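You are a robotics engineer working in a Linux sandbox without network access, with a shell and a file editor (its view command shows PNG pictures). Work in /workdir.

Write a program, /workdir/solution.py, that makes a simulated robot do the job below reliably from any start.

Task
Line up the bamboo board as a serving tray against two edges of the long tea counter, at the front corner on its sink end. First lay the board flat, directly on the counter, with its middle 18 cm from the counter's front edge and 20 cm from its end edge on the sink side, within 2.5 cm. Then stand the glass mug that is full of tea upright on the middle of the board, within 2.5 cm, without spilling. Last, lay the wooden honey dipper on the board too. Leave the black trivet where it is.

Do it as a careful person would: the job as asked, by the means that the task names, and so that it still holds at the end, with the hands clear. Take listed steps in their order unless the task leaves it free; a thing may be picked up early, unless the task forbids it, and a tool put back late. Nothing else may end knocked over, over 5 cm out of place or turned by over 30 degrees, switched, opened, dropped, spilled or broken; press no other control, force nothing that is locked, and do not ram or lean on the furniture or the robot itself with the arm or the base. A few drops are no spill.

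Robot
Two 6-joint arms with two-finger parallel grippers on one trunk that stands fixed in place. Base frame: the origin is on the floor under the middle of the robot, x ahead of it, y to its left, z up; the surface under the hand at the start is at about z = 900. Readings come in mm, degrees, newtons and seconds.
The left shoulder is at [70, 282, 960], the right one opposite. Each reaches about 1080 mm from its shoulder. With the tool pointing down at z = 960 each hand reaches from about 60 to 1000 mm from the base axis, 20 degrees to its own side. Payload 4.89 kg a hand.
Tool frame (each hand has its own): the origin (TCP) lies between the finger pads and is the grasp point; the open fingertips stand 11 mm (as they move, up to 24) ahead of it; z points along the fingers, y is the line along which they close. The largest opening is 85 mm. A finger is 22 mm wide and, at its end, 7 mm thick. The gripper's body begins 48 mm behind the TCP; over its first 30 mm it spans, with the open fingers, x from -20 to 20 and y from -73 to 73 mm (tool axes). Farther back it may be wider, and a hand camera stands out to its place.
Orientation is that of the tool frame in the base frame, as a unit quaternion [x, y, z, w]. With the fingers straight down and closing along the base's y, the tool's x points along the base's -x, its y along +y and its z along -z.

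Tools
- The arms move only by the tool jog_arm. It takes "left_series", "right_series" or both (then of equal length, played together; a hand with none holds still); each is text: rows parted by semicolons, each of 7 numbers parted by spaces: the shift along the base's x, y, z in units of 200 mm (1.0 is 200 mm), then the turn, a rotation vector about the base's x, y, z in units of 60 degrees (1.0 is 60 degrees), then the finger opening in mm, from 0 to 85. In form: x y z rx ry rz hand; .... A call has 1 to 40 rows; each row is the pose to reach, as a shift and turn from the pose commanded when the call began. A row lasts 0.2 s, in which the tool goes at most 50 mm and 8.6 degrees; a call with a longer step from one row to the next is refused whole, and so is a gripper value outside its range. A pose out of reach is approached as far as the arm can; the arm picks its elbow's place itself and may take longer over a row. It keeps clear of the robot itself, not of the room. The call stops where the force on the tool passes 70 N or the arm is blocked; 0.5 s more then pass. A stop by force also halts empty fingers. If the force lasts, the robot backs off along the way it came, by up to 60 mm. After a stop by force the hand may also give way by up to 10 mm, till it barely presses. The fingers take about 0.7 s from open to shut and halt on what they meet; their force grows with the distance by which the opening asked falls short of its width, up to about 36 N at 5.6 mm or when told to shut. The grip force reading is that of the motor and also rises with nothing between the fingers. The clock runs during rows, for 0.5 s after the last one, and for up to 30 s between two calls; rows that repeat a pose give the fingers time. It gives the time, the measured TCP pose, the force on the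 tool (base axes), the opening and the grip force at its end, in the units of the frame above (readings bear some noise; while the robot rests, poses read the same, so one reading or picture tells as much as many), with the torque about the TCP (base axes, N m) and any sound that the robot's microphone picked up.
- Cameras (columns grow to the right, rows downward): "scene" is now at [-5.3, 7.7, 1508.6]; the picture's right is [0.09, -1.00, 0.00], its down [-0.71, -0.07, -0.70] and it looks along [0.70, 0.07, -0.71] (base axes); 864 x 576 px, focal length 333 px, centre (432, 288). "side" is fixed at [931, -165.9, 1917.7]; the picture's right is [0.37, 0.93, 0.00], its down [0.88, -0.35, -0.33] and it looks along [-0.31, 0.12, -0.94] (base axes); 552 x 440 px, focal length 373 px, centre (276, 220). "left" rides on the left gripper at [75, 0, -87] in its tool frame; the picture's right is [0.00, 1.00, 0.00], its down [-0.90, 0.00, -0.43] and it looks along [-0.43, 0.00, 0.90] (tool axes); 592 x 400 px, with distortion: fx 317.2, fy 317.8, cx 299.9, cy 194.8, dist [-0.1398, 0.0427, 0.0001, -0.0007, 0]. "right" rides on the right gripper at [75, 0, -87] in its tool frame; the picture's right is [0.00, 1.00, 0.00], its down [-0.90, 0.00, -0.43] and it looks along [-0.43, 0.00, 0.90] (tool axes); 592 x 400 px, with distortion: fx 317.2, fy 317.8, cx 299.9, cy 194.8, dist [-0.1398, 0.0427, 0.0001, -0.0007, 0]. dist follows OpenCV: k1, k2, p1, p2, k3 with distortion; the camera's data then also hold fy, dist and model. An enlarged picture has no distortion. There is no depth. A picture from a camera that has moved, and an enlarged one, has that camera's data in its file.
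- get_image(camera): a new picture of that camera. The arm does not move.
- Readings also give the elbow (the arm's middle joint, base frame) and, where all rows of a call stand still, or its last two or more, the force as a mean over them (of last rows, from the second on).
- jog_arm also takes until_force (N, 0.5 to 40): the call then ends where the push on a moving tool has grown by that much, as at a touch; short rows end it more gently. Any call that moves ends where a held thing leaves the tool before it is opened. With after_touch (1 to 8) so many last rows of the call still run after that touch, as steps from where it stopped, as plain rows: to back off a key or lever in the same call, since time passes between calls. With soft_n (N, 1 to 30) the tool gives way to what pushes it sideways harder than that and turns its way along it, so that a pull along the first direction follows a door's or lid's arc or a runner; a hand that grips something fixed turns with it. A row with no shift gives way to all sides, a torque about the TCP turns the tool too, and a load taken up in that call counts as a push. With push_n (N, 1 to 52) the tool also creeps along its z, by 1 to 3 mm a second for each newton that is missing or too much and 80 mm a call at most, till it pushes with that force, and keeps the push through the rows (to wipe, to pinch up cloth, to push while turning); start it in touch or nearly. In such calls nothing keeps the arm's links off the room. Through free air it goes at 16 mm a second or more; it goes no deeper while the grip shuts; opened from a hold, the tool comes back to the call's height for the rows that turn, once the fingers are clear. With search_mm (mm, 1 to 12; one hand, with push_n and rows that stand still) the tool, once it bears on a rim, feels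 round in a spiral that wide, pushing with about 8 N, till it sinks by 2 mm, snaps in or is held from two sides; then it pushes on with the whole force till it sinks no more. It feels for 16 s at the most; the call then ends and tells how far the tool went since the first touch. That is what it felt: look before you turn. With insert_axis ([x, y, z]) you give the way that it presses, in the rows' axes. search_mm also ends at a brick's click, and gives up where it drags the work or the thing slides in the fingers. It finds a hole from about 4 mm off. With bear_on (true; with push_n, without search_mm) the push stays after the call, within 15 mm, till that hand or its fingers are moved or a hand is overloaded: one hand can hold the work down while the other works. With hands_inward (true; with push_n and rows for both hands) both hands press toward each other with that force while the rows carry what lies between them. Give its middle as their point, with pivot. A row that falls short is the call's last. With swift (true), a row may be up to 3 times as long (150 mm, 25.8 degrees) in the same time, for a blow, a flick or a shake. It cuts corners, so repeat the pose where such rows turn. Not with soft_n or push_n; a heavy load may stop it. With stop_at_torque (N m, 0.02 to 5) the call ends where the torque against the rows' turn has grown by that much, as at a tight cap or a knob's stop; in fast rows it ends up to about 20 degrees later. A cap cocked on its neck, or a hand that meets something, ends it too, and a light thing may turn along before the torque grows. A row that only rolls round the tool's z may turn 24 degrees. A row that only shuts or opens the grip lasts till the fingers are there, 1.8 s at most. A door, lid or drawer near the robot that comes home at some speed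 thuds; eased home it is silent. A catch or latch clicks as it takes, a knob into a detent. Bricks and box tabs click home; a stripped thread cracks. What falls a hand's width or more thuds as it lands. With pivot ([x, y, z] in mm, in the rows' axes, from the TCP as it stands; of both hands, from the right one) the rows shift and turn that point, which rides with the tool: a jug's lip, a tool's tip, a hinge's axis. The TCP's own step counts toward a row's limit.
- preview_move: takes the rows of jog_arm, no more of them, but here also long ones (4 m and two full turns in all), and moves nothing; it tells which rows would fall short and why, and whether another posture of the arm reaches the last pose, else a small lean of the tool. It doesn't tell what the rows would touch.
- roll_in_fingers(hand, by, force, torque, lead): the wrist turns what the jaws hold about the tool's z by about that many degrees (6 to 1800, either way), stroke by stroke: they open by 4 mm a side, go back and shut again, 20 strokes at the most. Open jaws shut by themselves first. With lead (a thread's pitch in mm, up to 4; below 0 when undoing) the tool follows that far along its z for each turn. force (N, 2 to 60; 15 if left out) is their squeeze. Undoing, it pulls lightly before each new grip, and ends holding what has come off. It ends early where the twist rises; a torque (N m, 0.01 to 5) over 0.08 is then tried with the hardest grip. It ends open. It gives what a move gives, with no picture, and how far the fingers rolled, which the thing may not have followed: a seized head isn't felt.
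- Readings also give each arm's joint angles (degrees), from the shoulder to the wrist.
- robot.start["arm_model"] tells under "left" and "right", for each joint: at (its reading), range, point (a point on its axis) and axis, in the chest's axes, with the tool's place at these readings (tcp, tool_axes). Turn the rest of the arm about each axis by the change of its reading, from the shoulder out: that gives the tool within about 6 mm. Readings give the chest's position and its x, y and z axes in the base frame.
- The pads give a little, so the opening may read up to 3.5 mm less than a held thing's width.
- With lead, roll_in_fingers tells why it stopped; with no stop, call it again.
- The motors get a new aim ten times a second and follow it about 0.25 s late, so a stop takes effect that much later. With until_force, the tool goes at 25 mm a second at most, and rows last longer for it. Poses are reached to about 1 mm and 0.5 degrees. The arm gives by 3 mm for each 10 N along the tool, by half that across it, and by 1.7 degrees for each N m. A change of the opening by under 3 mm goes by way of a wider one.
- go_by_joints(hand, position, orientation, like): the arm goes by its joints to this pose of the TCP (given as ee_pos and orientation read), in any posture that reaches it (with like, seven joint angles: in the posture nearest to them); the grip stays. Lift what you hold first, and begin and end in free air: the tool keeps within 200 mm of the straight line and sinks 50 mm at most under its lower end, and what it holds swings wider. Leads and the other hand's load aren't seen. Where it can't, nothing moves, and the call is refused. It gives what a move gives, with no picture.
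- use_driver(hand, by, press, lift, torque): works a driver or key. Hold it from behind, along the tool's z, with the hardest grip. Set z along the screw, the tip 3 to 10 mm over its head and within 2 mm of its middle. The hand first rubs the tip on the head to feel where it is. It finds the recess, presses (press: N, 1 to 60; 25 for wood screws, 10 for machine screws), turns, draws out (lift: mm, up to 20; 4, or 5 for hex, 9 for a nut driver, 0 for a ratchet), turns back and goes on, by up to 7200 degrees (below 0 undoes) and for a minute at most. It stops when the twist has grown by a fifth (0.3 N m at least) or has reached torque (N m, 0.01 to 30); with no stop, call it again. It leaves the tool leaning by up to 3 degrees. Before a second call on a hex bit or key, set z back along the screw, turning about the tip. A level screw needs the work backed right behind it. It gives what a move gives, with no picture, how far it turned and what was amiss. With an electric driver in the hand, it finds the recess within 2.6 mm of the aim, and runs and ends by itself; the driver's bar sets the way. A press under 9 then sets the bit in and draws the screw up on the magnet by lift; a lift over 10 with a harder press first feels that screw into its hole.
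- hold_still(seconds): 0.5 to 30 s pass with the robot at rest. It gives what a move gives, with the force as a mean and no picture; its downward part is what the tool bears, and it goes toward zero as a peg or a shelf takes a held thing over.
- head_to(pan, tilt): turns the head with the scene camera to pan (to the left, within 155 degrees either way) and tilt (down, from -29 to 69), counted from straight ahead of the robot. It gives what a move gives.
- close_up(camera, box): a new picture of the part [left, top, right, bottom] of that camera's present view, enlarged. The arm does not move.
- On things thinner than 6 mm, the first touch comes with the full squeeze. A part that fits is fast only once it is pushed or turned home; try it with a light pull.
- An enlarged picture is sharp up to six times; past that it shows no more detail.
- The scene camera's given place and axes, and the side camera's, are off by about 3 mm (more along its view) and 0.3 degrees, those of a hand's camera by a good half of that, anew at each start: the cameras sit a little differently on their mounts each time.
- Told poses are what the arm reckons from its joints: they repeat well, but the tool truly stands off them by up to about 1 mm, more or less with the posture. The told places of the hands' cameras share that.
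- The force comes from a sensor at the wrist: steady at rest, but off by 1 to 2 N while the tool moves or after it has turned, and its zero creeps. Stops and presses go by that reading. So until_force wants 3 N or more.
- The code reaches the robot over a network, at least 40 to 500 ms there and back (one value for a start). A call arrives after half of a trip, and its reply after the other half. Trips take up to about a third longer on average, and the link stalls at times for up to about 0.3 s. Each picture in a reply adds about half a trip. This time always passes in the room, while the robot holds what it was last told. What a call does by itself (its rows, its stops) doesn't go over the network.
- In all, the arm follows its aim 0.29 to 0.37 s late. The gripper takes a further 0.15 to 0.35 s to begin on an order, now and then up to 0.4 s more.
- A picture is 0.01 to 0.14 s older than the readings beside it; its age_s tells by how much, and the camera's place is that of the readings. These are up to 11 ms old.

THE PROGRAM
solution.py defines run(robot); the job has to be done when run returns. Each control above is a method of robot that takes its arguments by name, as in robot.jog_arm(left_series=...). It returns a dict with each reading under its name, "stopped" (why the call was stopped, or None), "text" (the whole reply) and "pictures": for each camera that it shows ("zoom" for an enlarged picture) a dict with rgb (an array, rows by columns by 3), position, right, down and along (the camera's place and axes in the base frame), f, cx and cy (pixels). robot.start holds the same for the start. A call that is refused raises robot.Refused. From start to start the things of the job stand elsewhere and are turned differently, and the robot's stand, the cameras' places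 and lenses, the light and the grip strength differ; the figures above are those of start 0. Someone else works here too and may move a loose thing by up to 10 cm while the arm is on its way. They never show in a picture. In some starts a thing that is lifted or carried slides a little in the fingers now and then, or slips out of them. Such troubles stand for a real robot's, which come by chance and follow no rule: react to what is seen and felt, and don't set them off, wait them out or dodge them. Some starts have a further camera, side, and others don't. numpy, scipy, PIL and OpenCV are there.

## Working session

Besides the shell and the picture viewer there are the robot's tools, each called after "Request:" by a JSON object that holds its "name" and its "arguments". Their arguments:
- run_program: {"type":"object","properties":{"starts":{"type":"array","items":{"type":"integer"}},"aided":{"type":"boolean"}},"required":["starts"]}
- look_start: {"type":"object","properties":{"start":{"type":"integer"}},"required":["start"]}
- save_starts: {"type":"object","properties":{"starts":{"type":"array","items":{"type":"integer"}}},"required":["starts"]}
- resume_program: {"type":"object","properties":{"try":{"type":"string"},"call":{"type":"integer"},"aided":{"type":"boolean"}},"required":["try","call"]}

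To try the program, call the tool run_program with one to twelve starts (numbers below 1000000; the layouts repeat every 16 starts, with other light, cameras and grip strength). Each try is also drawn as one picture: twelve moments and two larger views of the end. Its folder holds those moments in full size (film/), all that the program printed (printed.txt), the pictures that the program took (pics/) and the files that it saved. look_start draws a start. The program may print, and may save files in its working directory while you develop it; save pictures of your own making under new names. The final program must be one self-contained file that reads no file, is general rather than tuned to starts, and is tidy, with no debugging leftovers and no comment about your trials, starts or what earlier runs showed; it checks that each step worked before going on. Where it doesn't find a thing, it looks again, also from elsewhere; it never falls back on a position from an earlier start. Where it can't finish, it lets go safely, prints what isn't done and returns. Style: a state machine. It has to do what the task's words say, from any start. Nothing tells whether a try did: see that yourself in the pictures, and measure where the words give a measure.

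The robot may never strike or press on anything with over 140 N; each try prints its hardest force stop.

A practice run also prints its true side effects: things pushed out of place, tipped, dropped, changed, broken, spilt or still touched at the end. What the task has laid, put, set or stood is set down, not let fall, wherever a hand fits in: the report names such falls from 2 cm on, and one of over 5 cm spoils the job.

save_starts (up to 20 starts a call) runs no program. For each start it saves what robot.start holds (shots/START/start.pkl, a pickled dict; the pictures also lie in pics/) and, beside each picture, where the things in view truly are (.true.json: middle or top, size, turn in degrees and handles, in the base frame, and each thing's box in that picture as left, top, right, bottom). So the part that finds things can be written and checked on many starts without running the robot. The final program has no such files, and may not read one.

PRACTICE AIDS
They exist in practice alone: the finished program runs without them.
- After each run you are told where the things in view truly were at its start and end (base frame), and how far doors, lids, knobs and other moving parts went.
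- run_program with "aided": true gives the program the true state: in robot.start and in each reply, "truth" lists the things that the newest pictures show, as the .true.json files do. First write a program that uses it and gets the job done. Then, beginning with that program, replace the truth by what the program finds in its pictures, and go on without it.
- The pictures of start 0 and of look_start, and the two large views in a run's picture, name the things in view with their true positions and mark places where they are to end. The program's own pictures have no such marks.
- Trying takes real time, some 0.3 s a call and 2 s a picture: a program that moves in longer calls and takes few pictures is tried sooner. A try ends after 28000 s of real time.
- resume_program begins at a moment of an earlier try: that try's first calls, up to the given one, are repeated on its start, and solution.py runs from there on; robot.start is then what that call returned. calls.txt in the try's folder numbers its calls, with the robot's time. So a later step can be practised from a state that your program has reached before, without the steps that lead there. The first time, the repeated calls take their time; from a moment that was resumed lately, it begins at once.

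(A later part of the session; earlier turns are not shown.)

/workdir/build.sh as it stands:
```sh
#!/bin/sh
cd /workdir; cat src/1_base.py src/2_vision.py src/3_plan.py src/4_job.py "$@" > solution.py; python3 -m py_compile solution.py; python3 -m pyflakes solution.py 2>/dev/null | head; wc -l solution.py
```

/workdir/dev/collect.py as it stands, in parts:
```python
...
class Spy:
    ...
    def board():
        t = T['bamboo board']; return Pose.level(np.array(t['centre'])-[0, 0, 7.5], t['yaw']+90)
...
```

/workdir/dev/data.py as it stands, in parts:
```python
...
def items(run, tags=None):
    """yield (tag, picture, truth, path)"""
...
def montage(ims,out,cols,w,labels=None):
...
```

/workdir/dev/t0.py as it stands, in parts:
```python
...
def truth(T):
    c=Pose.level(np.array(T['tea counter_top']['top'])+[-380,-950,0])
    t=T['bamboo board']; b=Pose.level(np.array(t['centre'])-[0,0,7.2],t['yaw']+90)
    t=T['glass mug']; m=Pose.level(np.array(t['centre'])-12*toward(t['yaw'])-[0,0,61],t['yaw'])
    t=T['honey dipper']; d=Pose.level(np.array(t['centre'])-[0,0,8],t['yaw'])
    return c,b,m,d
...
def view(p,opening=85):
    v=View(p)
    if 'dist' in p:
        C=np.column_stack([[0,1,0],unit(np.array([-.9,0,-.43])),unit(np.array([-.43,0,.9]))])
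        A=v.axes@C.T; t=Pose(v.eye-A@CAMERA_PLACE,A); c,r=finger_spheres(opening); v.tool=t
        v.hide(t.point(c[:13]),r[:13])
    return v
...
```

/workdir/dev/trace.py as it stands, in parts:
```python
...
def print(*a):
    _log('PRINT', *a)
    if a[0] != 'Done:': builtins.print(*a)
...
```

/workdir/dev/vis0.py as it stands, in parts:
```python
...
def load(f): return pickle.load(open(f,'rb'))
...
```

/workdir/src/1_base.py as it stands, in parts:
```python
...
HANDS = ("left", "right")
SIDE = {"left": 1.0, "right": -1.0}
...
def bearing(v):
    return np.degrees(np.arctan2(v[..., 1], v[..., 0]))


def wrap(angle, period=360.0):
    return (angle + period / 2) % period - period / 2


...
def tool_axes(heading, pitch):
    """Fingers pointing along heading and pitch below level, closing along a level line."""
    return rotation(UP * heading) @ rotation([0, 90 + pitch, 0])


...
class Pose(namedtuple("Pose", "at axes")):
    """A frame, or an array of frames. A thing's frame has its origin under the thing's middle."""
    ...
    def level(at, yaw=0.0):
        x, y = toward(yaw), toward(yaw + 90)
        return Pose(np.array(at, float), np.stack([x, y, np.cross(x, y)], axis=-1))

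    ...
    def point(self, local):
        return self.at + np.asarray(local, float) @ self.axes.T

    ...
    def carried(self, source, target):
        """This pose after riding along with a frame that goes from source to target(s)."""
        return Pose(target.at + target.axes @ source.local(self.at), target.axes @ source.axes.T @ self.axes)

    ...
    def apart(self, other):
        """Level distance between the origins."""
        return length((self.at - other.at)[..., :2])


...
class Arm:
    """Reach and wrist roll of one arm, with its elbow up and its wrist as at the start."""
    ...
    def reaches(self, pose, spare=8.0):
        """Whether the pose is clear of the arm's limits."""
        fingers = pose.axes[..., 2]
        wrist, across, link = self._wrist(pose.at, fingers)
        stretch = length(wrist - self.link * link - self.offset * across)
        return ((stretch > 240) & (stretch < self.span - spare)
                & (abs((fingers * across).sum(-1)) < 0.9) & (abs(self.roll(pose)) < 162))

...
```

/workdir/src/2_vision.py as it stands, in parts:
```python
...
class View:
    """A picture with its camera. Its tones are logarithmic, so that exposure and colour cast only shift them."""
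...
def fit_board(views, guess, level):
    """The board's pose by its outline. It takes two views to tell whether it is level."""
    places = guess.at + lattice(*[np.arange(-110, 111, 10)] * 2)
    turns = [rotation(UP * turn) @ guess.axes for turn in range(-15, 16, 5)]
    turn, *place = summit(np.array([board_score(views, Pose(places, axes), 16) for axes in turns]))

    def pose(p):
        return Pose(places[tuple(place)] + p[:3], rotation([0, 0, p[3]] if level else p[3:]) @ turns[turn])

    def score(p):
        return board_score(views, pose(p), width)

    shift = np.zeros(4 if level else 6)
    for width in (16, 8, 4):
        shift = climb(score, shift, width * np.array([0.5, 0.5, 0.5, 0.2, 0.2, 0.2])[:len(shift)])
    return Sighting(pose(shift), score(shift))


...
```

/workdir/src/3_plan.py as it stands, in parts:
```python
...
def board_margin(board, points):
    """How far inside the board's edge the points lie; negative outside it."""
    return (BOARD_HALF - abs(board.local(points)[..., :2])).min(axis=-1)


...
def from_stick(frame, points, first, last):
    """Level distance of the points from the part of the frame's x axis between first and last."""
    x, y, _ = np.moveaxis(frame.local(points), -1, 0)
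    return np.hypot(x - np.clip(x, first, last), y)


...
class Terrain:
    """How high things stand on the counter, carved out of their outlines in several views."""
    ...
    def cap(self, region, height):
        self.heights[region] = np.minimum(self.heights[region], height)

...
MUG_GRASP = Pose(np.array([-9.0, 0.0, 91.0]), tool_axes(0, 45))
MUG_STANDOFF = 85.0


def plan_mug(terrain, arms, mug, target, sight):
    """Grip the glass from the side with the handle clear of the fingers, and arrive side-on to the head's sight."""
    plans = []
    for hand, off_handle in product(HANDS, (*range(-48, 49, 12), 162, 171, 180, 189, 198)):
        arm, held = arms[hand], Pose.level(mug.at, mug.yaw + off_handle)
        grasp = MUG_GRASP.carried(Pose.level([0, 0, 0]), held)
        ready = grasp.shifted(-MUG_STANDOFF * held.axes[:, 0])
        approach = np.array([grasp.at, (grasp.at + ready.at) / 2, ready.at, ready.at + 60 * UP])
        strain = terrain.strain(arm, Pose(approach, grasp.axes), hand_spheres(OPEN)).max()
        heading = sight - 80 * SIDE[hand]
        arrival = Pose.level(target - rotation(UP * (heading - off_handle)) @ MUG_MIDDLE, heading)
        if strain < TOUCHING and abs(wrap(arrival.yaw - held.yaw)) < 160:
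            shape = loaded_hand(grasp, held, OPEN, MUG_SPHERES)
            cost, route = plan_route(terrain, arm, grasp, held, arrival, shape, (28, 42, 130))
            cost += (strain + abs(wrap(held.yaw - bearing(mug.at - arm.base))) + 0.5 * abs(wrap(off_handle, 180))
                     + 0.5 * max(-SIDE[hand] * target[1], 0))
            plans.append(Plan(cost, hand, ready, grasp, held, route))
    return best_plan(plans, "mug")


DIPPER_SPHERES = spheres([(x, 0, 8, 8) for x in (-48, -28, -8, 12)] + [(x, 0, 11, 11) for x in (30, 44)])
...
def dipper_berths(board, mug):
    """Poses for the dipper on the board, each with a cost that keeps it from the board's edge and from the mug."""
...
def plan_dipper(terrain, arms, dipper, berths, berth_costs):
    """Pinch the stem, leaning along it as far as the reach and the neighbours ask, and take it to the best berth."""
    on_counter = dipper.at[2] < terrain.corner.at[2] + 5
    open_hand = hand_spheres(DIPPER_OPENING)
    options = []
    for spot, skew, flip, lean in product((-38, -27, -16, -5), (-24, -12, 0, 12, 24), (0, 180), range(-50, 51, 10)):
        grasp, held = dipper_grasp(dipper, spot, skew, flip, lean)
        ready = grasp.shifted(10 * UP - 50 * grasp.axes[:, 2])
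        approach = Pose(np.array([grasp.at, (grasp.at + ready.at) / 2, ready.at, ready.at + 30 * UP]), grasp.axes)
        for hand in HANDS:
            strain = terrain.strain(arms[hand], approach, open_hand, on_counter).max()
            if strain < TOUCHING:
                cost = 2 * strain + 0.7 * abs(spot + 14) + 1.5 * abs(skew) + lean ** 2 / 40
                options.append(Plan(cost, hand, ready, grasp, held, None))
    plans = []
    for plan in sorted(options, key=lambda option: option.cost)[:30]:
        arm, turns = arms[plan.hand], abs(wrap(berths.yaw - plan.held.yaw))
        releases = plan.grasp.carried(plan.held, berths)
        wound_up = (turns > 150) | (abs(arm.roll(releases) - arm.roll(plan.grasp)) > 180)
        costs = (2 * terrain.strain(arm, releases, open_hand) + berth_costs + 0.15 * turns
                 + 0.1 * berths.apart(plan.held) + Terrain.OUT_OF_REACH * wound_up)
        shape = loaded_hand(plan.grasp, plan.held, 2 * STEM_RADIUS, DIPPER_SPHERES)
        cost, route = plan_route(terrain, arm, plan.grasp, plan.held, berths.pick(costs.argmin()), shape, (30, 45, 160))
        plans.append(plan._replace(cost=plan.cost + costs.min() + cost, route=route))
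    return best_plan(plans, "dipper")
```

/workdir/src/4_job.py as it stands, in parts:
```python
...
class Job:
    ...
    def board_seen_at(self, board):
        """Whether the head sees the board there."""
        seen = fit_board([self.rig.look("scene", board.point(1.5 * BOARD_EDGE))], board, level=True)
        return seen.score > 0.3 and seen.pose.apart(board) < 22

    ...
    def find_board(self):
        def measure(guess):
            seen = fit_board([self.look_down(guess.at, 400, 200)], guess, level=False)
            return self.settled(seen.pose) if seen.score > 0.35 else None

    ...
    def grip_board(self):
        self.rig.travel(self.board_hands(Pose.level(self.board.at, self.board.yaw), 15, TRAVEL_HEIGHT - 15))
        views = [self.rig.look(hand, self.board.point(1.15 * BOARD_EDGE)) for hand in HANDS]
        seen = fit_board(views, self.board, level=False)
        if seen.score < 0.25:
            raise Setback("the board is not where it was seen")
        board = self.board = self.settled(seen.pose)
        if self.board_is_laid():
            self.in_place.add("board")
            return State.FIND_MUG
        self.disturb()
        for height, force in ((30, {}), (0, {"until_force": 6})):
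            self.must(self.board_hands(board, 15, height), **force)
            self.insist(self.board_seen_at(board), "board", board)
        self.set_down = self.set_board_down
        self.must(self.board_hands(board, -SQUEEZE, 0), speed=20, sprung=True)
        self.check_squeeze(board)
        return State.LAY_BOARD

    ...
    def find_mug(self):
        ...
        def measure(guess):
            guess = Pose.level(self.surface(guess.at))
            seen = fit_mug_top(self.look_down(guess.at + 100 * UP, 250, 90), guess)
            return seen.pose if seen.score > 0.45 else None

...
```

```bash
cd /workdir; cat > dev/t12.py <<'E'
exec(open('dev/t0.py').read())
import copy
from multiprocessing import Pool
cv2.setNumThreads(1)
st=pickle.load(open('shots/0/start.pkl','rb'))
def work(r):
    rng=np.random.default_rng(int(r[-2:])); out=[]
    I=list(items(r)); b0=truth(I[0][2])[1]
    ov=[p for t,p,T,_ in I if t=='find_mug'][0]; H=[(p,T) for t,p,T,_ in I if t=='grip_mug'][:2]
    c,b,m,d=truth(H[0][1])
    T=Terrain(c,b,[View(ov)]+[view(p) for p,_ in H]); T.cap(board_margin(b0,T.places)>-10,18); T.cap(from_stick(m,T.places,0,15)<75,0)
    def stand():
        sh=np.array([rng.choice([400,450,450,500]),rng.choice([-450,-400,-350]),900])-c.at
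        return sh,{h:Arm(st['arm_model'][h],np.array(st['chest position'])-sh) for h in HANDS}
    n=0
    while n<int(sys.argv[1]):
        v=Pose.level(c.point([rng.uniform(380,620),rng.uniform(55,340),0]),rng.uniform(-180,180))
        if from_stick(v,T.places,0,25)[T.heights>0].min()<62: continue
        n+=1; sh,arms=stand(); U=copy.copy(T); U.heights=T.heights.copy(); U.fields={}; U.cap(from_stick(v,T.places,0,15)<75,0)
        try: p=plan_mug(U,arms,v,b.at,bearing(b.at+sh)); res=(round(p.cost),p.hand[0],round(p.held.yaw),round(p.route[0].at[2]-p.grasp.at[2]))
        except Setback: res=(9999,)
        out.append(('mug',r[-4:],(v.at+sh)[:2].round(),round(v.yaw),*res))
    ov=[p for t,p,T_,_ in I if t=='find_dipper'][0]; H=[(p,T_) for t,p,T_,_ in I if t=='grip_dipper'][:2]
    c,b,m,d=truth(H[0][1])
    T=Terrain(c,b,[View(ov)]+[view(p) for p,_ in H]); T.cap(board_margin(b0,T.places)>-10,18)
    q=from_stick(d,T.places,-54,54); T.cap((q<16)|(q<32)&(T.heights<=60),0)
    T.heights[(from_stick(m,T.places,0,0)<45)|(from_stick(m,T.places,0,60)<12)]=141
    n=0
    while n<int(sys.argv[2]):
        v=Pose.level(d.at+[*rng.uniform(-70,70,2),0],rng.uniform(-180,180))
        if from_stick(v,T.places,-54,54)[T.heights>0].min()<25 or board_margin(b,v.point(DIPPER_SPHERES[0])).max()>-20: continue
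        n+=1; sh,arms=stand()
        try: p=plan_dipper(T,arms,v,*dipper_berths(b,m)); res=(round(p.cost),p.hand[0],round(p.grasp.tilt),round(p.route[0].at[2]-p.grasp.at[2]))
        except Setback: res=(9999,)
        out.append(('dip',r[-4:],(v.at+sh)[:2].round(),round(v.yaw),*res))
    return out
R=sum(Pool(2).map(work,sorted(glob.glob('runs/012_*'))+['runs/013_start48','runs/013_start55','runs/013_start60']),[])
for k in ('mug','dip'):
    Q=[q for q in R if q[0]==k]
    if not Q: continue
    print(k,len(Q),np.percentile([q[4] for q in Q],[50,75,90,95]),Counter(q[5] for q in Q if len(q)>5),Counter(q[7] for q in Q if len(q)>5))
    for q in sorted(Q,key=lambda q:-q[4])[:14]: print(*q)
E
time python3 dev/t12.py 12 8 2>&1 | tail -40
```

```text
mug 180 [  60.     82.25  101.5  9999.  ] Counter({'r': 168}) Counter({28: 168})
mug 1001 [1035. -126.] -86 9999
mug 1001 [1077. -200.] 103 9999
mug rt21 [1110. -102.] -109 9999
mug rt21 [1101. -142.] 29 9999
mug 4004 [1042. -159.] -102 9999
mug rt46 [1096. -168.] 177 9999
mug 5005 [1089. -230.] 142 9999
mug 6006 [1018. -281.] -105 9999
mug 6006 [1092. -276.] 132 9999
mug rt55 [1080. -147.] -101 9999
mug rt60 [1087. -138.] 169 9999
mug rt60 [1120.  -35.] 174 9999
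mug rt19 [ 981. -131.] -81 109 r -33 28
mug rt47 [ 970. -187.] 116 109 r -46 28
dip 120 [  93.    114.25  142.1  9999.  ] Counter({'l': 67, 'r': 46}) Counter({30: 113})
dip rt48 [1023.   93.] -46 9999
dip rt48 [1025.  101.] 81 9999
dip rt48 [1015.   84.] -63 9999
dip rt48 [961.  57.] 125 9999
dip rt48 [994.  61.] -48 9999
dip rt60 [953. 296.] -29 9999
dip rt60 [1036.  135.] 68 9999
dip rt60 [1013.  208.] 103 476 l 30 30
dip rt19 [1065.  153.] 124 206 l 50 30
dip rt19 [986. 240.] 119 176 l 20 30
dip rt60 [1057.  240.] -49 162 l 30 30
dip rt60 [950. 218.] 41 143 l 20 30
dip rt55 [957. 125.] 138 142 l 30 30
dip rt21 [961.  54.] 109 131 l 40 30
real	2m7.501s
user	3m42.771s
sys	0m8.683s
```

```bash
cd /workdir; cat > dev/t13.py <<'E'
exec(open('dev/t0.py').read())
st=pickle.load(open('shots/0/start.pkl','rb')); arms={h:Arm(st['arm_model'][h],np.array(st['chest position'])) for h in HANDS}
a=arms['right']; print(a.base,a.span,a.tool,a.link,a.offset)
for at in ([950,-250],[1000,-250],[1018,-281],[1035,-126],[1060,-340],[1077,-200],[1092,-276],[1110,-102]):
    o=[]
    for pitch in (45,38):
      for h in HANDS:
        ok=[hd for hd in range(-120,121,3) if arms[h].reaches(Pose(np.array([-9,0,91.]),tool_axes(0,pitch)).carried(Pose.level([0,0,0]),Pose.level([*at,928],hd)))]
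        o.append((pitch,h[0],ok[:1]+ok[-1:]))
    print(at,o)
import json
for s in range(16):
    f=glob.glob('shots/%d/pics/*scene.true.json'%s)
    if f:
        T=json.load(open(f[0])); T=T if isinstance(T,list) else T.get('things',T)
        D={t['name']+('_top' if 'top' in t else ''):t for t in T}
        c=np.array(D['tea counter_top']['top'])+[-380,-950,0]
        print(s,c[:2],*[(k[:9],(np.array(D[k]['centre'])-c)[:2]) for k in ('glass mug','honey dipper') if k in D])
E
python3 dev/t13.py 2>&1 | tail -40
```

```text
[  59.9 -420.   960.1] 817.0160358347925 242.01847 99.99615119286207 133.99441276336498
[950, -250] [(45, 'l', []), (45, 'r', [-66, 87]), (38, 'l', []), (38, 'r', [-69, 87])]
[1000, -250] [(45, 'l', []), (45, 'r', [-51, 72]), (38, 'l', []), (38, 'r', [-54, 75])]
[1018, -281] [(45, 'l', []), (45, 'r', [-48, 66]), (38, 'l', []), (38, 'r', [-51, 69])]
[1035, -126] [(45, 'l', []), (45, 'r', [-18, 54]), (38, 'l', []), (38, 'r', [-24, 60])]
[1060, -340] [(45, 'l', []), (45, 'r', [-39, 48]), (38, 'l', []), (38, 'r', [-42, 54])]
[1077, -200] [(45, 'l', []), (45, 'r', [-9, 36]), (38, 'l', []), (38, 'r', [-18, 45])]
[1092, -276] [(45, 'l', []), (45, 'r', [-12, 30]), (38, 'l', []), (38, 'r', [-21, 39])]
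[1110, -102] [(45, 'l', []), (45, 'r', []), (38, 'l', []), (38, 'r', [])]
0 [ 450. -400.] ('glass mug', array([486., 222.])) ('honey dip', array([509., 487.]))
1 [ 400. -400.] ('glass mug', array([447., 132.])) ('honey dip', array([401., 517.]))
2 [ 400. -400.] ('glass mug', array([505.,  83.])) ('honey dip', array([275., 438.]))
3 [ 400. -400.] ('glass mug', array([456., 318.])) ('honey dip', array([502., 588.]))
4 [ 400. -450.] ('glass mug', array([448., 162.])) ('honey dip', array([416., 325.]))
5 [ 450. -350.] ('glass mug', array([476., 169.])) ('honey dip', array([425., 449.]))
6 [ 400. -400.] ('glass mug', array([454., 296.])) ('honey dip', array([369., 495.]))
7 [ 450. -350.] ('glass mug', array([543.,  93.])) ('honey dip', array([440., 536.]))
8 [ 450. -400.] ('glass mug', array([447., 358.])) ('honey dip', array([305., 424.]))
9 [ 450. -400.] ('glass mug', array([441.,  80.])) ('honey dip', array([463., 405.]))
10 [ 500. -400.] ('glass mug', array([563.,  51.])) ('honey dip', array([394., 406.]))
11 [ 450. -400.] ('glass mug', array([402., 246.])) ('honey dip', array([425., 487.]))
12 [ 450. -400.] ('glass mug', array([416., 263.])) ('honey dip', array([524., 627.]))
13 [ 450. -400.] ('glass mug', array([435.,  84.])) ('honey dip', array([471., 184.]))
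14 [ 450. -450.] ('glass mug', array([460., 177.])) ('honey dip', array([363., 404.]))
15 [ 500. -400.] ('glass mug', array([416., 264.])) ('honey dip', array([382., 561.]))
```

```bash
cd /workdir; python3 - <<'E'
s=open('src/3_plan.py').read()
def rep(a,b):
    global s
    assert s.count(a)==1,(s.count(a),a)
    s=s.replace(a,b)
rep("(*range(-48, 49, 12), 162, 171, 180, 189, 198)","(*range(-72, 73, 12), *range(153, 208, 9))")
rep('''            cost += (strain + abs(wrap(held.yaw - bearing(mug.at - arm.base))) + 0.5 * abs(wrap(off_handle, 180))
                     + 0.5 * max(-SIDE[hand] * target[1], 0))
''','''            cost += (strain + np.interp(abs(wrap(off_handle)), *HANDLE_COSTS)
                     + abs(wrap(held.yaw - bearing(mug.at - arm.base))) + 0.5 * max(-SIDE[hand] * target[1], 0))
''')
rep('''MUG_STANDOFF = 85.0
''','''MUG_STANDOFF = 85.0
HANDLE_COSTS = (0, 48, 72, 153, 162, 180), (0, 24, 120, 120, 9, 0)  # by the handle's angle from the fingers' heading
''')
rep('''    for spot, skew, flip, lean in product((-38, -27, -16, -5), (-24, -12, 0, 12, 24), (0, 180), range(-50, 51, 10)):''','''    for spot, skew, flip, lean in product(range(-45, 6, 10), range(-36, 37, 12), (0, 180), range(-50, 51, 10)):''')
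rep("1.5 * abs(skew) + lean","abs(skew) + skew ** 2 / 30 + lean")
open('src/3_plan.py','w').write(s)
E
time python3 dev/t12.py 12 8 2>&1 | tail -40
```

```text
mug 180 [ 60.    82.25 101.5  193.  ] Counter({'r': 172}) Counter({28: 172})
mug rt21 [1110. -102.] -109 9999
mug rt21 [1101. -142.] 29 9999
mug rt46 [1096. -168.] 177 9999
mug 5005 [1089. -230.] 142 9999
mug 6006 [1092. -276.] 132 9999
mug rt55 [1080. -147.] -101 9999
mug rt60 [1087. -138.] 169 9999
mug rt60 [1120.  -35.] 174 9999
mug 1001 [1035. -126.] -86 193 r -14 28
mug 4004 [1042. -159.] -102 193 r 51 28
mug 1001 [1077. -200.] 103 179 r 31 28
mug 6006 [1018. -281.] -105 168 r -45 28
mug rt19 [ 981. -131.] -81 109 r -33 28
mug rt47 [ 970. -187.] 116 109 r -46 28
dip 120 [ 91.5  112.25 141.1  304.1 ] Counter({'l': 66, 'r': 51}) Counter({30: 117})
dip rt48 [961.  57.] 125 9999
dip rt48 [994.  61.] -48 9999
dip rt60 [1036.  135.] 68 9999
dip rt48 [1025.  101.] 81 470 r 50 30
dip rt48 [1023.   93.] -46 347 l 40 30
dip rt48 [1015.   84.] -63 306 l 30 30
dip rt60 [953. 296.] -29 304 l 10 30
dip rt19 [1065.  153.] 124 213 l 50 30
dip rt60 [1013.  208.] 103 210 l 30 30
dip rt19 [986. 240.] 119 179 l 20 30
dip rt60 [1057.  240.] -49 169 l 30 30
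dip rt60 [950. 218.] 41 142 l 20 30
dip rt55 [957. 125.] 138 141 l 30 30
dip rt21 [961.  54.] 109 129 l 40 30
real	2m30.038s
user	4m30.693s
sys	0m9.373s
```

```bash
cd /workdir; cat > dev/modes.py <<'E'
MODES=['blind','movemug']
HANDLE_COSTS = (0, 60, 72, 153, 162, 180), (200, 200, 0, 0, 200, 200)
E
./build.sh dev/trace.py dev/modes.py dev/inject.py; sed -i 's/cost = 2 \* strain + 0.7 \* abs(spot + 14) + abs(skew) + skew \*\* 2 \/ 30/cost = 300 + 2 * strain - 4 * abs(spot + 20) - 4*abs(skew)/' solution.py; grep -c "cost = 300" solution.py
```

```text
1405 solution.py
1
```

Request:
{"name": "run_program", "arguments": {"starts": [64,65,66,70,74,77,78], "aided": true}}

```text
start 64: the program ran to its end; ended at 720 s after 306 calls; force stops 0; side effects: none; picture: runs/014_start64/film.png
truly, at the start (base frame, mm): bamboo board middle [610.0, 250.0, 925.0], turned -90.0 degrees; tea counter top [830.0, 550.0, 900.0], turned -90.0 degrees; glass mug middle [936.0, -178.0, 961.0], turned 50.0 degrees; bamboo board top [610.0, 250.0, 933.0], turned -93.0 degrees; honey dipper middle [959.0, 87.0, 908.0], turned -8.0 degrees; tea cupboard drawer middle [692.0, -75.0, 779.0], slid to 0.0 (shut 0.0, open 475.0)
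truly, at the end (base frame, mm): bamboo board middle [633.0, -184.0, 907.0], turned -90.0 degrees; tea counter top [830.0, 550.0, 900.0], turned -90.0 degrees; glass mug middle [632.0, -191.0, 976.0], turned -142.0 degrees; bamboo board top [633.0, -184.0, 915.0], turned -93.0 degrees; honey dipper middle [742.0, -155.0, 923.0], turned 75.0 degrees; tea strainer middle [550.0, 750.0, 924.0], turned -90.0 degrees
truly, parts that move: tea cupboard drawer slides from 0 (shut) to 475 (open) mm: 0 at the start, 0 to 0 on the way, 0 at the end; top drawer unit drawer slides from 0 (shut) to 475 (open) mm: 0 at the start, 0 to 0 on the way, 0 at the end; second drawer unit drawer slides from 0 (shut) to 475 (open) mm: 0 at the start, 0 to 0 on the way, 0 at the end; third drawer unit drawer slides from 0 (shut) to 475 (open) mm: 0 at the start, 0 to 0 on the way, 0 at the end; dial turns from 0 (shut) to 355 (open) degrees: 0 at the start, 0 to 0 on the way, 0 at the end
GRIP_BOARD: the board is not where it was seen
GRIP_BOARD: the board is not where it was seen
GRIP_BOARD: the board is not where it was seen
GRIP_BOARD: the board is not where it was seen
GRIP_BOARD: the board is not where it was seen
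GRIP_BOARD: the board is not between the hands
GRIP_MUG: the mug is not where it was seen
GRIP_DIPPER: the dipper is not between the fingers

start 65: the program ran to its end; ended at 324 s after 153 calls; force stops 0; side effects: none; picture: runs/014_start65/film.png
truly, at the start (base frame, mm): bamboo board middle [560.0, 250.0, 925.0], turned -90.0 degrees; tea counter top [780.0, 550.0, 900.0], turned -90.0 degrees; glass mug middle [847.0, -268.0, 961.0], turned 87.0 degrees; bamboo board top [560.0, 250.0, 933.0], turned -93.0 degrees; honey dipper middle [801.0, 117.0, 908.0], turned 3.0 degrees; gold jar lid middle [835.0, 205.0, 992.0], turned -102.0 degrees; honey jar middle [835.0, 205.0, 948.0], turned -102.0 degrees
truly, at the end (base frame, mm): bamboo board middle [561.0, 224.0, 925.0], turned -90.0 degrees; tea counter top [780.0, 550.0, 900.0], turned -90.0 degrees; glass mug middle [847.0, -268.0, 961.0], turned 87.0 degrees; bamboo board top [561.0, 224.0, 933.0], turned -93.0 degrees; honey dipper middle [801.0, 117.0, 908.0], turned 3.0 degrees; tea strainer middle [500.0, 750.0, 924.0], turned -90.0 degrees
truly, parts that move: tea cupboard drawer slides from 0 (shut) to 475 (open) mm: 0 at the start, 0 to 0 on the way, 0 at the end; top drawer unit drawer slides from 0 (shut) to 475 (open) mm: 0 at the start, 0 to 0 on the way, 0 at the end; second drawer unit drawer slides from 0 (shut) to 475 (open) mm: 0 at the start, 0 to 0 on the way, 0 at the end
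GRIP_BOARD: the board is not where it was seen
GRIP_BOARD: the board is not between the hands
GRIP_BOARD: the board is not where it was seen
GRIP_BOARD: the board is not between the hands
GRIP_BOARD: the board is not where it was seen
GRIP_BOARD: the board is not between the hands
GRIP_BOARD: the board is not where it was seen
GRIP_BOARD: the board is not where it was seen
Not done: laying the bamboo board at the counter's corner
Not done: standing the mug of tea on the middle of the board
Not done: laying the honey dipper on the board

start 66: the program ran to its end; ended at 413 s after 182 calls; force stops 0; side effects: none; picture: runs/014_start66/film.png
truly, at the start (base frame, mm): bamboo board middle [560.0, 250.0, 925.0], turned -90.0 degrees; tea counter top [780.0, 550.0, 900.0], turned -90.0 degrees; glass mug middle [905.0, -317.0, 961.0], turned 131.0 degrees; bamboo board top [560.0, 250.0, 933.0], turned -93.0 degrees; honey dipper middle [675.0, 38.0, 908.0], turned -2.0 degrees; gold jar lid middle [841.0, 205.0, 992.0], turned -102.0 degrees
truly, at the end (base frame, mm): bamboo board middle [582.0, -199.0, 907.0], turned -90.0 degrees; tea counter top [780.0, 550.0, 900.0], turned -90.0 degrees; glass mug middle [576.0, -202.0, 976.0], turned -145.0 degrees; bamboo board top [582.0, -199.0, 915.0], turned -93.0 degrees; honey dipper middle [689.0, -184.0, 923.0], turned -90.0 degrees; tea strainer middle [500.0, 750.0, 924.0], turned -90.0 degrees
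truly, parts that move: tea cupboard drawer slides from 0 (shut) to 475 (open) mm: 0 at the start, 0 to 0 on the way, 0 at the end; top drawer unit drawer slides from 0 (shut) to 475 (open) mm: 0 at the start, 0 to 0 on the way, 0 at the end; second drawer unit drawer slides from 0 (shut) to 475 (open) mm: 0 at the start, 0 to 0 on the way, 0 at the end; dial turns from 0 (shut) to 355 (open) degrees: 0 at the start, 0 to 0 on the way, 0 at the end; tap spout turns from 0 (shut) to 60 (open) degrees: 0 at the start, 0 to 0 on the way, 0 at the end
GRIP_BOARD: the board is not where it was seen
GRIP_BOARD: the board is not where it was seen
GRIP_BOARD: the board is not between the hands
GRIP_BOARD: the board is not where it was seen
GRIP_BOARD: the board is not where it was seen
GRIP_BOARD: the board is not where it was seen
GRIP_MUG: there is no clear way to move the mug

start 70: the program ran to its end; ended at 364 s after 142 calls; force stops 0; side effects: none; picture: runs/014_start70/film.png
truly, at the start (base frame, mm): bamboo board middle [560.0, 250.0, 925.0], turned -90.0 degrees; tea counter top [780.0, 550.0, 900.0], turned -90.0 degrees; glass mug middle [854.0, -104.0, 961.0], turned -94.0 degrees; bamboo board top [560.0, 250.0, 933.0], turned -93.0 degrees; honey dipper middle [769.0, 95.0, 908.0], turned 81.0 degrees; gold jar lid middle [870.0, 250.0, 992.0], turned -102.0 degrees
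truly, at the end (base frame, mm): bamboo board middle [583.0, -200.0, 907.0], turned -90.0 degrees; tea counter top [780.0, 550.0, 900.0], turned -90.0 degrees; glass mug middle [585.0, -208.0, 976.0], turned -92.0 degrees; bamboo board top [583.0, -200.0, 915.0], turned -93.0 degrees; honey dipper middle [677.0, -195.0, 923.0], turned 106.0 degrees; tea strainer middle [500.0, 750.0, 924.0], turned -90.0 degrees
truly, parts that move: tea cupboard drawer slides from 0 (shut) to 475 (open) mm: 0 at the start, 0 to 0 on the way, 0 at the end; top drawer unit drawer slides from 0 (shut) to 475 (open) mm: 0 at the start, 0 to 0 on the way, 0 at the end; second drawer unit drawer slides from 0 (shut) to 475 (open) mm: 0 at the start, 0 to 0 on the way, 0 at the end; dial turns from 0 (shut) to 355 (open) degrees: 0 at the start, 0 to 0 on the way, 0 at the end
GRIP_MUG: the mug is not where it was seen
GRIP_DIPPER: the dipper is not between the fingers

start 74: the program ran to its end; ended at 299 s after 117 calls; force stops 0; side effects: none; picture: runs/014_start74/film.png
truly, at the start (base frame, mm): bamboo board middle [660.0, 250.0, 925.0], turned -90.0 degrees; tea counter top [880.0, 550.0, 900.0], turned -90.0 degrees; glass mug middle [1064.0, -349.0, 961.0], turned -73.0 degrees; bamboo board top [660.0, 250.0, 933.0], turned -93.0 degrees; honey dipper middle [894.0, 7.0, 908.0], turned 161.0 degrees
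truly, at the end (base frame, mm): bamboo board middle [681.0, -200.0, 907.0], turned -90.0 degrees; tea counter top [880.0, 550.0, 900.0], turned -90.0 degrees; glass mug middle [687.0, -201.0, 976.0], turned -8.0 degrees; bamboo board top [681.0, -200.0, 915.0], turned -93.0 degrees; honey dipper middle [794.0, -171.0, 923.0], turned -90.0 degrees; tea strainer middle [600.0, 750.0, 924.0], turned -90.0 degrees
truly, parts that move: tea cupboard drawer slides from 0 (shut) to 475 (open) mm: 0 at the start, 0 to 0 on the way, 0 at the end; top drawer unit drawer slides from 0 (shut) to 475 (open) mm: 0 at the start, 0 to 0 on the way, 0 at the end; second drawer unit drawer slides from 0 (shut) to 475 (open) mm: 0 at the start, 0 to 0 on the way, 0 at the end; dial turns from 0 (shut) to 355 (open) degrees: 0 at the start, 0 to 0 on the way, 0 at the end; tap spout turns from 0 (shut) to 60 (open) degrees: 0 at the start, 0 to 0 on the way, 0 at the end
GRIP_MUG: there is no clear way to move the mug

start 77: the program ran to its end; ended at 431 s after 169 calls; force stops 0; side effects: none; picture: runs/014_start77/film.png
truly, at the start (base frame, mm): bamboo board middle [610.0, 250.0, 925.0], turned -90.0 degrees; tea counter top [830.0, 550.0, 900.0], turned -90.0 degrees; glass mug middle [885.0, -316.0, 961.0], turned 170.0 degrees; bamboo board top [610.0, 250.0, 933.0], turned -93.0 degrees; honey dipper middle [921.0, -216.0, 908.0], turned 27.0 degrees
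truly, at the end (base frame, mm): bamboo board middle [632.0, -200.0, 907.0], turned -90.0 degrees; tea counter top [830.0, 550.0, 900.0], turned -90.0 degrees; glass mug middle [629.0, -203.0, 976.0], turned -145.0 degrees; bamboo board top [632.0, -200.0, 915.0], turned -93.0 degrees; honey dipper middle [735.0, -212.0, 923.0], turned 91.0 degrees; tea strainer middle [550.0, 750.0, 924.0], turned -90.0 degrees
truly, parts that move: tea cupboard drawer slides from 0 (shut) to 475 (open) mm: 0 at the start, 0 to 0 on the way, 0 at the end; top drawer unit drawer slides from 0 (shut) to 475 (open) mm: 0 at the start, 0 to 0 on the way, 0 at the end; second drawer unit drawer slides from 0 (shut) to 475 (open) mm: 0 at the start, 0 to 0 on the way, 0 at the end; dial turns from 0 (shut) to 355 (open) degrees: 0 at the start, 0 to 0 on the way, 0 at the end; tap spout turns from 0 (shut) to 60 (open) degrees: 0 at the start, 0 to 0 on the way, 0 at the end
GRIP_BOARD: the board is not where it was seen
GRIP_MUG: the mug is not where it was seen
STAND_MUG: the mug sank in the fingers

start 78: the program ran to its end; ended at 254 s after 113 calls; force stops 0; side effects: none; picture: runs/014_start78/film.png
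truly, at the start (base frame, mm): bamboo board middle [610.0, 200.0, 925.0], turned -90.0 degrees; tea counter top [830.0, 500.0, 900.0], turned -90.0 degrees; glass mug middle [910.0, -273.0, 961.0], turned 154.0 degrees; bamboo board top [610.0, 200.0, 933.0], turned -93.0 degrees; honey dipper middle [813.0, -46.0, 908.0], turned -157.0 degrees; gold jar lid middle [958.0, 155.0, 992.0], turned -102.0 degrees
truly, at the end (base frame, mm): bamboo board middle [629.0, -252.0, 907.0], turned -90.0 degrees; tea counter top [830.0, 500.0, 900.0], turned -90.0 degrees; glass mug middle [623.0, -256.0, 976.0], turned -149.0 degrees; bamboo board top [629.0, -252.0, 915.0], turned -93.0 degrees; honey dipper middle [723.0, -237.0, 923.0], turned -105.0 degrees; tea strainer middle [550.0, 700.0, 924.0], turned -90.0 degrees
truly, parts that move: tea cupboard drawer slides from 0 (shut) to 475 (open) mm: 0 at the start, 0 to 0 on the way, 0 at the end; top drawer unit drawer slides from 0 (shut) to 475 (open) mm: 0 at the start, 0 to 0 on the way, 0 at the end; second drawer unit drawer slides from 0 (shut) to 475 (open) mm: 0 at the start, 0 to 0 on the way, 0 at the end; dial turns from 0 (shut) to 355 (open) degrees: 0 at the start, 0 to 0 on the way, 0 at the end
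GRIP_MUG: the mug is not where it was seen
```

```bash
cd /workdir; for s in 65 64 66 77; do echo $s; grep -v "^      m" runs/014_start$s/log.txt | sed -n '6,20p' | cut -c1-110; done
```

```text
65
FIND_BOARD call 9 t 21.2
   spot_board 
   spot_board 
   spot_board 
   spot_board 
   spot_board [612.5 285.  917.9] y-90.0 t0.0 s0.59
   fit_board [604.2 286.9 912. ] y-90.4 t2.6 s0.36
GRIP_BOARD call 26 t 57.0
   fit_board [602.1 208.  914.2] y-89.9 t1.3 s0.25
   fit_board [524.9 220.7 904.9] y-89.8 t0.0 s0.37
PRINT GRIP_BOARD: the board is not where it was seen
RECOVER call 31 t 66.5
FIND_BOARD call 32 t 69.7
   fit_board [610.3 286.5 901.7] y-90.9 t10.5 s0.37
   fit_board [605.2 295.8 924.2] y-92.1 t15.9 s0.36
64
FIND_BOARD call 9 t 20.9
   spot_board 
   spot_board 
   spot_board 
   spot_board 
   spot_board [658.5 287.9 917.5] y-89.8 t0.0 s0.59
   fit_board [651.6 284.4 914.7] y-88.4 t6.8 s0.37
GRIP_BOARD call 26 t 57.5
   fit_board [644.9 223.  924.7] y-88.2 t6.6 s0.25
PRINT GRIP_BOARD: the board is not where it was seen
RECOVER call 29 t 62.8
FIND_BOARD call 29 t 62.8
   fit_board [647.8 286.1 925.7] y-87.4 t9.6 s0.37
GRIP_BOARD call 32 t 72.8
   fit_board [642.3 229.3 930.6] y-86.9 t8.9 s0.24
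66
FIND_BOARD call 9 t 20.0
   spot_board 
   spot_board 
   spot_board 
   spot_board 
   spot_board [608.5 285.6 918. ] y-90.2 t0.0 s0.62
   fit_board [603.8 292.6 917.6] y-90.9 t5.0 s0.37
GRIP_BOARD call 26 t 54.6
   fit_board [599.6 288.8 920.9] y-89.8 t0.7 s0.32
   fit_board [521.6 209.9 921.8] y-89.4 t0.0 s0.35
PRINT GRIP_BOARD: the board is not where it was seen
RECOVER call 31 t 63.6
FIND_BOARD call 32 t 66.7
   fit_board [601.3 289.4 919.7] y-89.4 t2.5 s0.37
GRIP_BOARD call 35 t 75.3
77
FIND_BOARD call 9 t 23.6
   spot_board 
   spot_board 
   spot_board 
   spot_board 
   spot_board [655.5 285.  917.9] y-90.0 t0.0 s0.63
   fit_board [656.9 289.2 901.2] y-91.6 t10.0 s0.37
GRIP_BOARD call 26 t 65.3
   fit_board [650.3 207.9 916.9] y-89.7 t1.8 s0.32
   fit_board [572.6 209.1 909.3] y-90.3 t0.0 s0.36
PRINT GRIP_BOARD: the board is not where it was seen
RECOVER call 31 t 76.5
FIND_BOARD call 32 t 80.3
   fit_board [650.  211.5 912.7] y-89.7 t0.9 s0.34
   spot_board 
```

```bash
cd /workdir; python3 - <<'E'
def rep(a,b):
    global s
    assert s.count(a)==1,(s.count(a),a)
    s=s.replace(a,b)
s=open('src/2_vision.py').read()
rep("for turn in range(-15, 16, 5)]","for turn in range(-90, 90, 6)]")
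open('src/2_vision.py','w').write(s)
s=open('src/4_job.py').read()
rep("if seen.score > 0.35 else None","if seen.score > 0.45 else None")
rep("if seen.score < 0.25:","if seen.score < 0.28:")
rep("return seen.score > 0.3 and seen.pose.apart(board) < 22","return seen.score > 0.35 and seen.pose.apart(board) < 22 and abs(wrap(seen.pose.yaw - board.yaw, 180)) < 5")
open('src/4_job.py','w').write(s)
E
for r in runs/014_*; do echo $r; awk '/^[A-Z_]+ call/{s=$1} (s~/(GRIP|STAND)_MUG/ && (/plan_mug|PRINT|T [0-9]+ glass/)) || (s~/(GRIP|LAY)_DIPPER/ && /plan_dip|PRINT|T [0-9]+ honey/)' $r/log.txt | sed -E 's/ +T [0-9]+ (glass mug|honey dipper)//; s/\.0//g; s/held \[[^]]*\]//; s/,//g' | tr -s ' ' | cut -c1-48 | tr '\n' '|'; echo; done
```

```text
runs/014_start64
 plan_mug cost 169 right lean 45 y-32.6 t0|PRINT GRIP_MUG: the mug is not where it was seen| plan_mug cost 65 right lean 45 y-21 t0| [936 -180 961] 50 0| [936 -180 988] 50 0| [800 -182 988] 89 0| [788 -182 988] 92 0| [639 -191 989] 134 0| [640 -189 992] 134 6| [639 -191 991] 134 1| [641 -189 993] 134 6| [640 -189 979] 134 6| [643 -184 976] 134 0| plan_dipper cost 162 right lean 30 y27.6 t0| [963 108 908] 13 59|PRINT GRIP_DIPPER: the dipper is not between the| plan_dipper cost 742 right lean 50 y59.3 t0| [952 142 908] 48 125| [950 147 1058] 46 123| [848 -26 1059] 54 123| [748 -198 1059] 62 123| [748 -198 997] 62 123| [748 -198 934] 62 123| [801 -128 916] 61 99| [802 -128 915] 62 94| plan_mug cost 32 right lean 45 y-2 t0| [636 -161 1003] 152 0| [632 -176 1003] -176 0| [631 -191 1003] -142 1| [631 -191 976] -142 0| plan_dipper cost 403 right lean 10 y26.3 t0| [803 -129 915] 62 91| [804 -129 915] 62 85| [804 -126 917] 26 45| [804 -126 945] 26 45| [773 -139 945] 51 45| [742 -152 945] 75 45| [742 -152 931] 75 45| [742 -155 923]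 75 41|
runs/014_start65

runs/014_start66
PRINT GRIP_MUG: there is no clear way to move th| plan_mug cost 64 right lean 45 y-22 t0| [905 -317 988] 131 0| [737 -259 989] 173 0| [576 -203 988] -145 0| [576 -202 976] -145 0| plan_dipper cost 100 left lean 0 y-33.6 t0| [676 -13 908] -35 159| [677 -11 937] -34 159| [683 -98 937] -62 159| [688 -184 937] -90 159| [688 -184 923] -90 159| [689 -184 923] -90 157|
runs/014_start70
 plan_mug cost 94 right lean 45 y-29.8 t0|PRINT GRIP_MUG: the mug is not where it was seen| plan_mug cost 65 right lean 45 y59 t0| [854 -103 988] -93 0| [673 -174 988] -92 0| [585 -208 988] -92 0| [585 -208 976] -92 0| plan_dipper cost 113 right lean 10 y117.1 t0| [740 99 908] 117 5|PRINT GRIP_DIPPER: the dipper is not between the| plan_dipper cost 122 right lean 0 y143.7 t0| [727 93 909] 145 70| [727 93 937] 145 69| [700 -53 937] 145 69| [677 -195 937] 106 69| [677 -195 923] 106 69|
runs/014_start74
PRINT GRIP_MUG: there is no clear way to move th| plan_mug cost 46 right lean 45 y-0 t0| [1065 -348 988] -73 0| [884 -277 989] -43 0| [695 -205 989] -11 0| [685 -201 989] -10 0| [687 -199 977] -9 2| [687 -201 976] -8 0| plan_dipper cost 141 right lean 20 y-162.4 t0| [890 -22 909] -162 6| [891 -21 937] -162 6| [842 -96 937] -126 6| [794 -171 936] -89 6| [794 -171 923] -90 5|
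runs/014_start77
 plan_mug cost 43 right lean 45 y29 t0|PRINT GRIP_MUG: the mug is not where it was seen| plan_mug cost 39 right lean 45 y17 t0| [885 -315 988] 171 0| [854 -303 961] 166 0|PRINT STAND_MUG: the mug sank in the fingers| plan_mug cost 32 right lean 45 y14 t0| [855 -303 988] 167 0| [741 -253 988] -169 0| [628 -203 988] -145 0| [629 -203 976] -145 0| plan_dipper cost 93 right lean 0 y64.5 t0| [921 -216 908] 24 14| [902 -186 909] 66 29| [903 -187 936] 66 28| [820 -200 937] 78 28| [736 -212 936] 91 28| [736 -212 923] 91 28| [735 -212 923] 91 38|
runs/014_start78
 plan_mug cost 84 right lean 45 y-39.5 t0|PRINT GRIP_MUG: the mug is not where it was seen| plan_mug cost 38 right lean 45 y1 t0| [911 -272 988] 154 0| [765 -264 989] -178 0| [623 -256 988] -149 0| [623 -256 976] -149 0| plan_dipper cost 102 right lean 10 y-121.9 t0| [827 -70 909] -122 14| [827 -70 938] -122 14| [775 -154 938] -113 14| [723 -237 938] -105 14| [723 -237 924] -105 14| [723 -237 923] -105 14|
```

```bash
cd /workdir; sed -n '/plan_dipper cost 742/,/^GRIP_MUG/p' runs/014_start64/log.txt | cut -c1-170; grep -E "T [0-9]+ bamboo" runs/014_start64/log.txt | tail -4; grep fit_held runs/014_start64/log.txt; python3 - <<'E'
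import sys; sys.path.insert(0,'dev')
from data import *
L=[p['rgb'] for t,p,_,_ in items('runs/014_start64',['stand_mug'])][:3]+[p['rgb'] for r in ('011_start40','011_start43','011_start34') for t,p,_,_ in items('runs/'+r,['stand_mug'])][:5]
montage([l[:,l.shape[1]//2-260:l.shape[1]//2+260] for l in L],'pics/a.png',4,400)
E
```

```text
   plan_dipper cost 742 right lean 50 held [940.3 151.6 899.5] y59.3 t0.0
      m 231 r [890.9  68.  965.3] op 30.4 f [-4.8 -3.   4.7] 
   fit_stem [960.7 126.1 899.5] y23.3 t0.0 s1.00
      m 233 r [912.8  96.5 934.5] op 30.4 f [-0.5  0.  -0.6] 
      T 233 bamboo board [636.0, -191.0, 907.0] -89.0 0
      T 233 glass mug [639.0, -169.0, 975.0] 152.0 0
      m 234 r [913.1  95.5 923.2] op 30.4 f [0.5 0.5 0.8] STOP stopped in row 11 (right hand): the force on the tool changed by as mu
      T 234 bamboo board [633.0, -184.0, 907.0] -90.0 0
      T 234 glass mug [636.0, -162.0, 976.0] 151.0 0
      m 235 r [912.7  96.4 925.5] op 30.4 f [ 0.9  0.2 -0.2] 
      m 236 r [912.8  96.3 925.5] op 9.4 f [ 0.4 -0.3  0.6] 
      T 236 honey dipper [952.0, 142.0, 908.0] 48.0 125
LAY_DIPPER call 236 t 547.2
      m 237 r [ 910.1  102.2 1083.1] op 9.4 f [ 0.4  0.5 -0.3] 
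      T 237 honey dipper [950.0, 147.0, 1058.0] 46.0 123
      m 238 r [ 815.5  -76.3 1083.3] op 9.4 f [ 0.9  0.6 -0.4] 
      T 238 honey dipper [848.0, -26.0, 1059.0] 54.0 123
      m 239 r [ 721.6 -253.1 1083.3] op 9.4 f [ 0.8  0.5 -0.2] 
      T 239 honey dipper [748.0, -198.0, 1059.0] 62.0 123
      m 240 r [ 722.1 -253.1 1021.4] op 9.4 f [-0.4 -0.8  0.1] 
      T 240 honey dipper [748.0, -198.0, 997.0] 62.0 123
      m 241 r [ 721.7 -253.   958.2] op 9.4 f [-0.1  0.2 -0.2] 
      T 241 honey dipper [748.0, -198.0, 934.0] 62.0 123
      m 242 r [ 721.8 -253.2  947.2] op 0.0 f [-0.4 -0.2 -0.2] STOP stopped in row 9 (right hand): the held thing left the tool; the comma
      T 242 honey dipper [801.0, -128.0, 916.0] 61.0 99
      m 243 r [ 721.8 -253.   938.6] op 0.0 f [0.8 0.1 1. ] STOP stopped in row 10 (right hand): the force on the tool changed by as mu
      T 243 honey dipper [802.0, -128.0, 915.0] 62.0 94
      m 244 r [ 721.7 -253.   939.6] op 0.0 f [ 0.6  0.4 -0.2] 
      m 245 r [ 721.7 -253.   939.6] op 26.1 f [ 0.6 -0.3  0.1] 
      m 246 r [ 715.7 -275.2  978.8] op 26.1 f [ 0.4  0.1 -0.1] 
FIND_BOARD call 248 t 592.6
   fit_board [ 636.7 -184.8  897.3] y0.4 t0.6 s0.78
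FIND_MUG call 250 t 596.7
   fit_mug_top [ 648.5 -166.6  914.5] y151.0 t0.0 s0.89
GRIP_MUG call 252 t 599.3
      T 136 bamboo board [638.0, -197.0, 945.0] -90.0 0
      T 137 bamboo board [639.0, -197.0, 907.0] -90.0 0
      T 233 bamboo board [636.0, -191.0, 907.0] -89.0 0
      T 234 bamboo board [633.0, -184.0, 907.0] -90.0 0
   fit_held_mug [ 642.3 -209.8  927. ] y62.9 t5.9 s0.41
   fit_held_mug [ 651.  -192.8  931.8] y62.9 t6.6 s0.47
   fit_held_mug [ 642.  -210.   929.9] y62.9 t6.4 s0.42
   fit_held_mug [ 641.5 -181.3  942.2] y63.8 t0.2 s0.68
```

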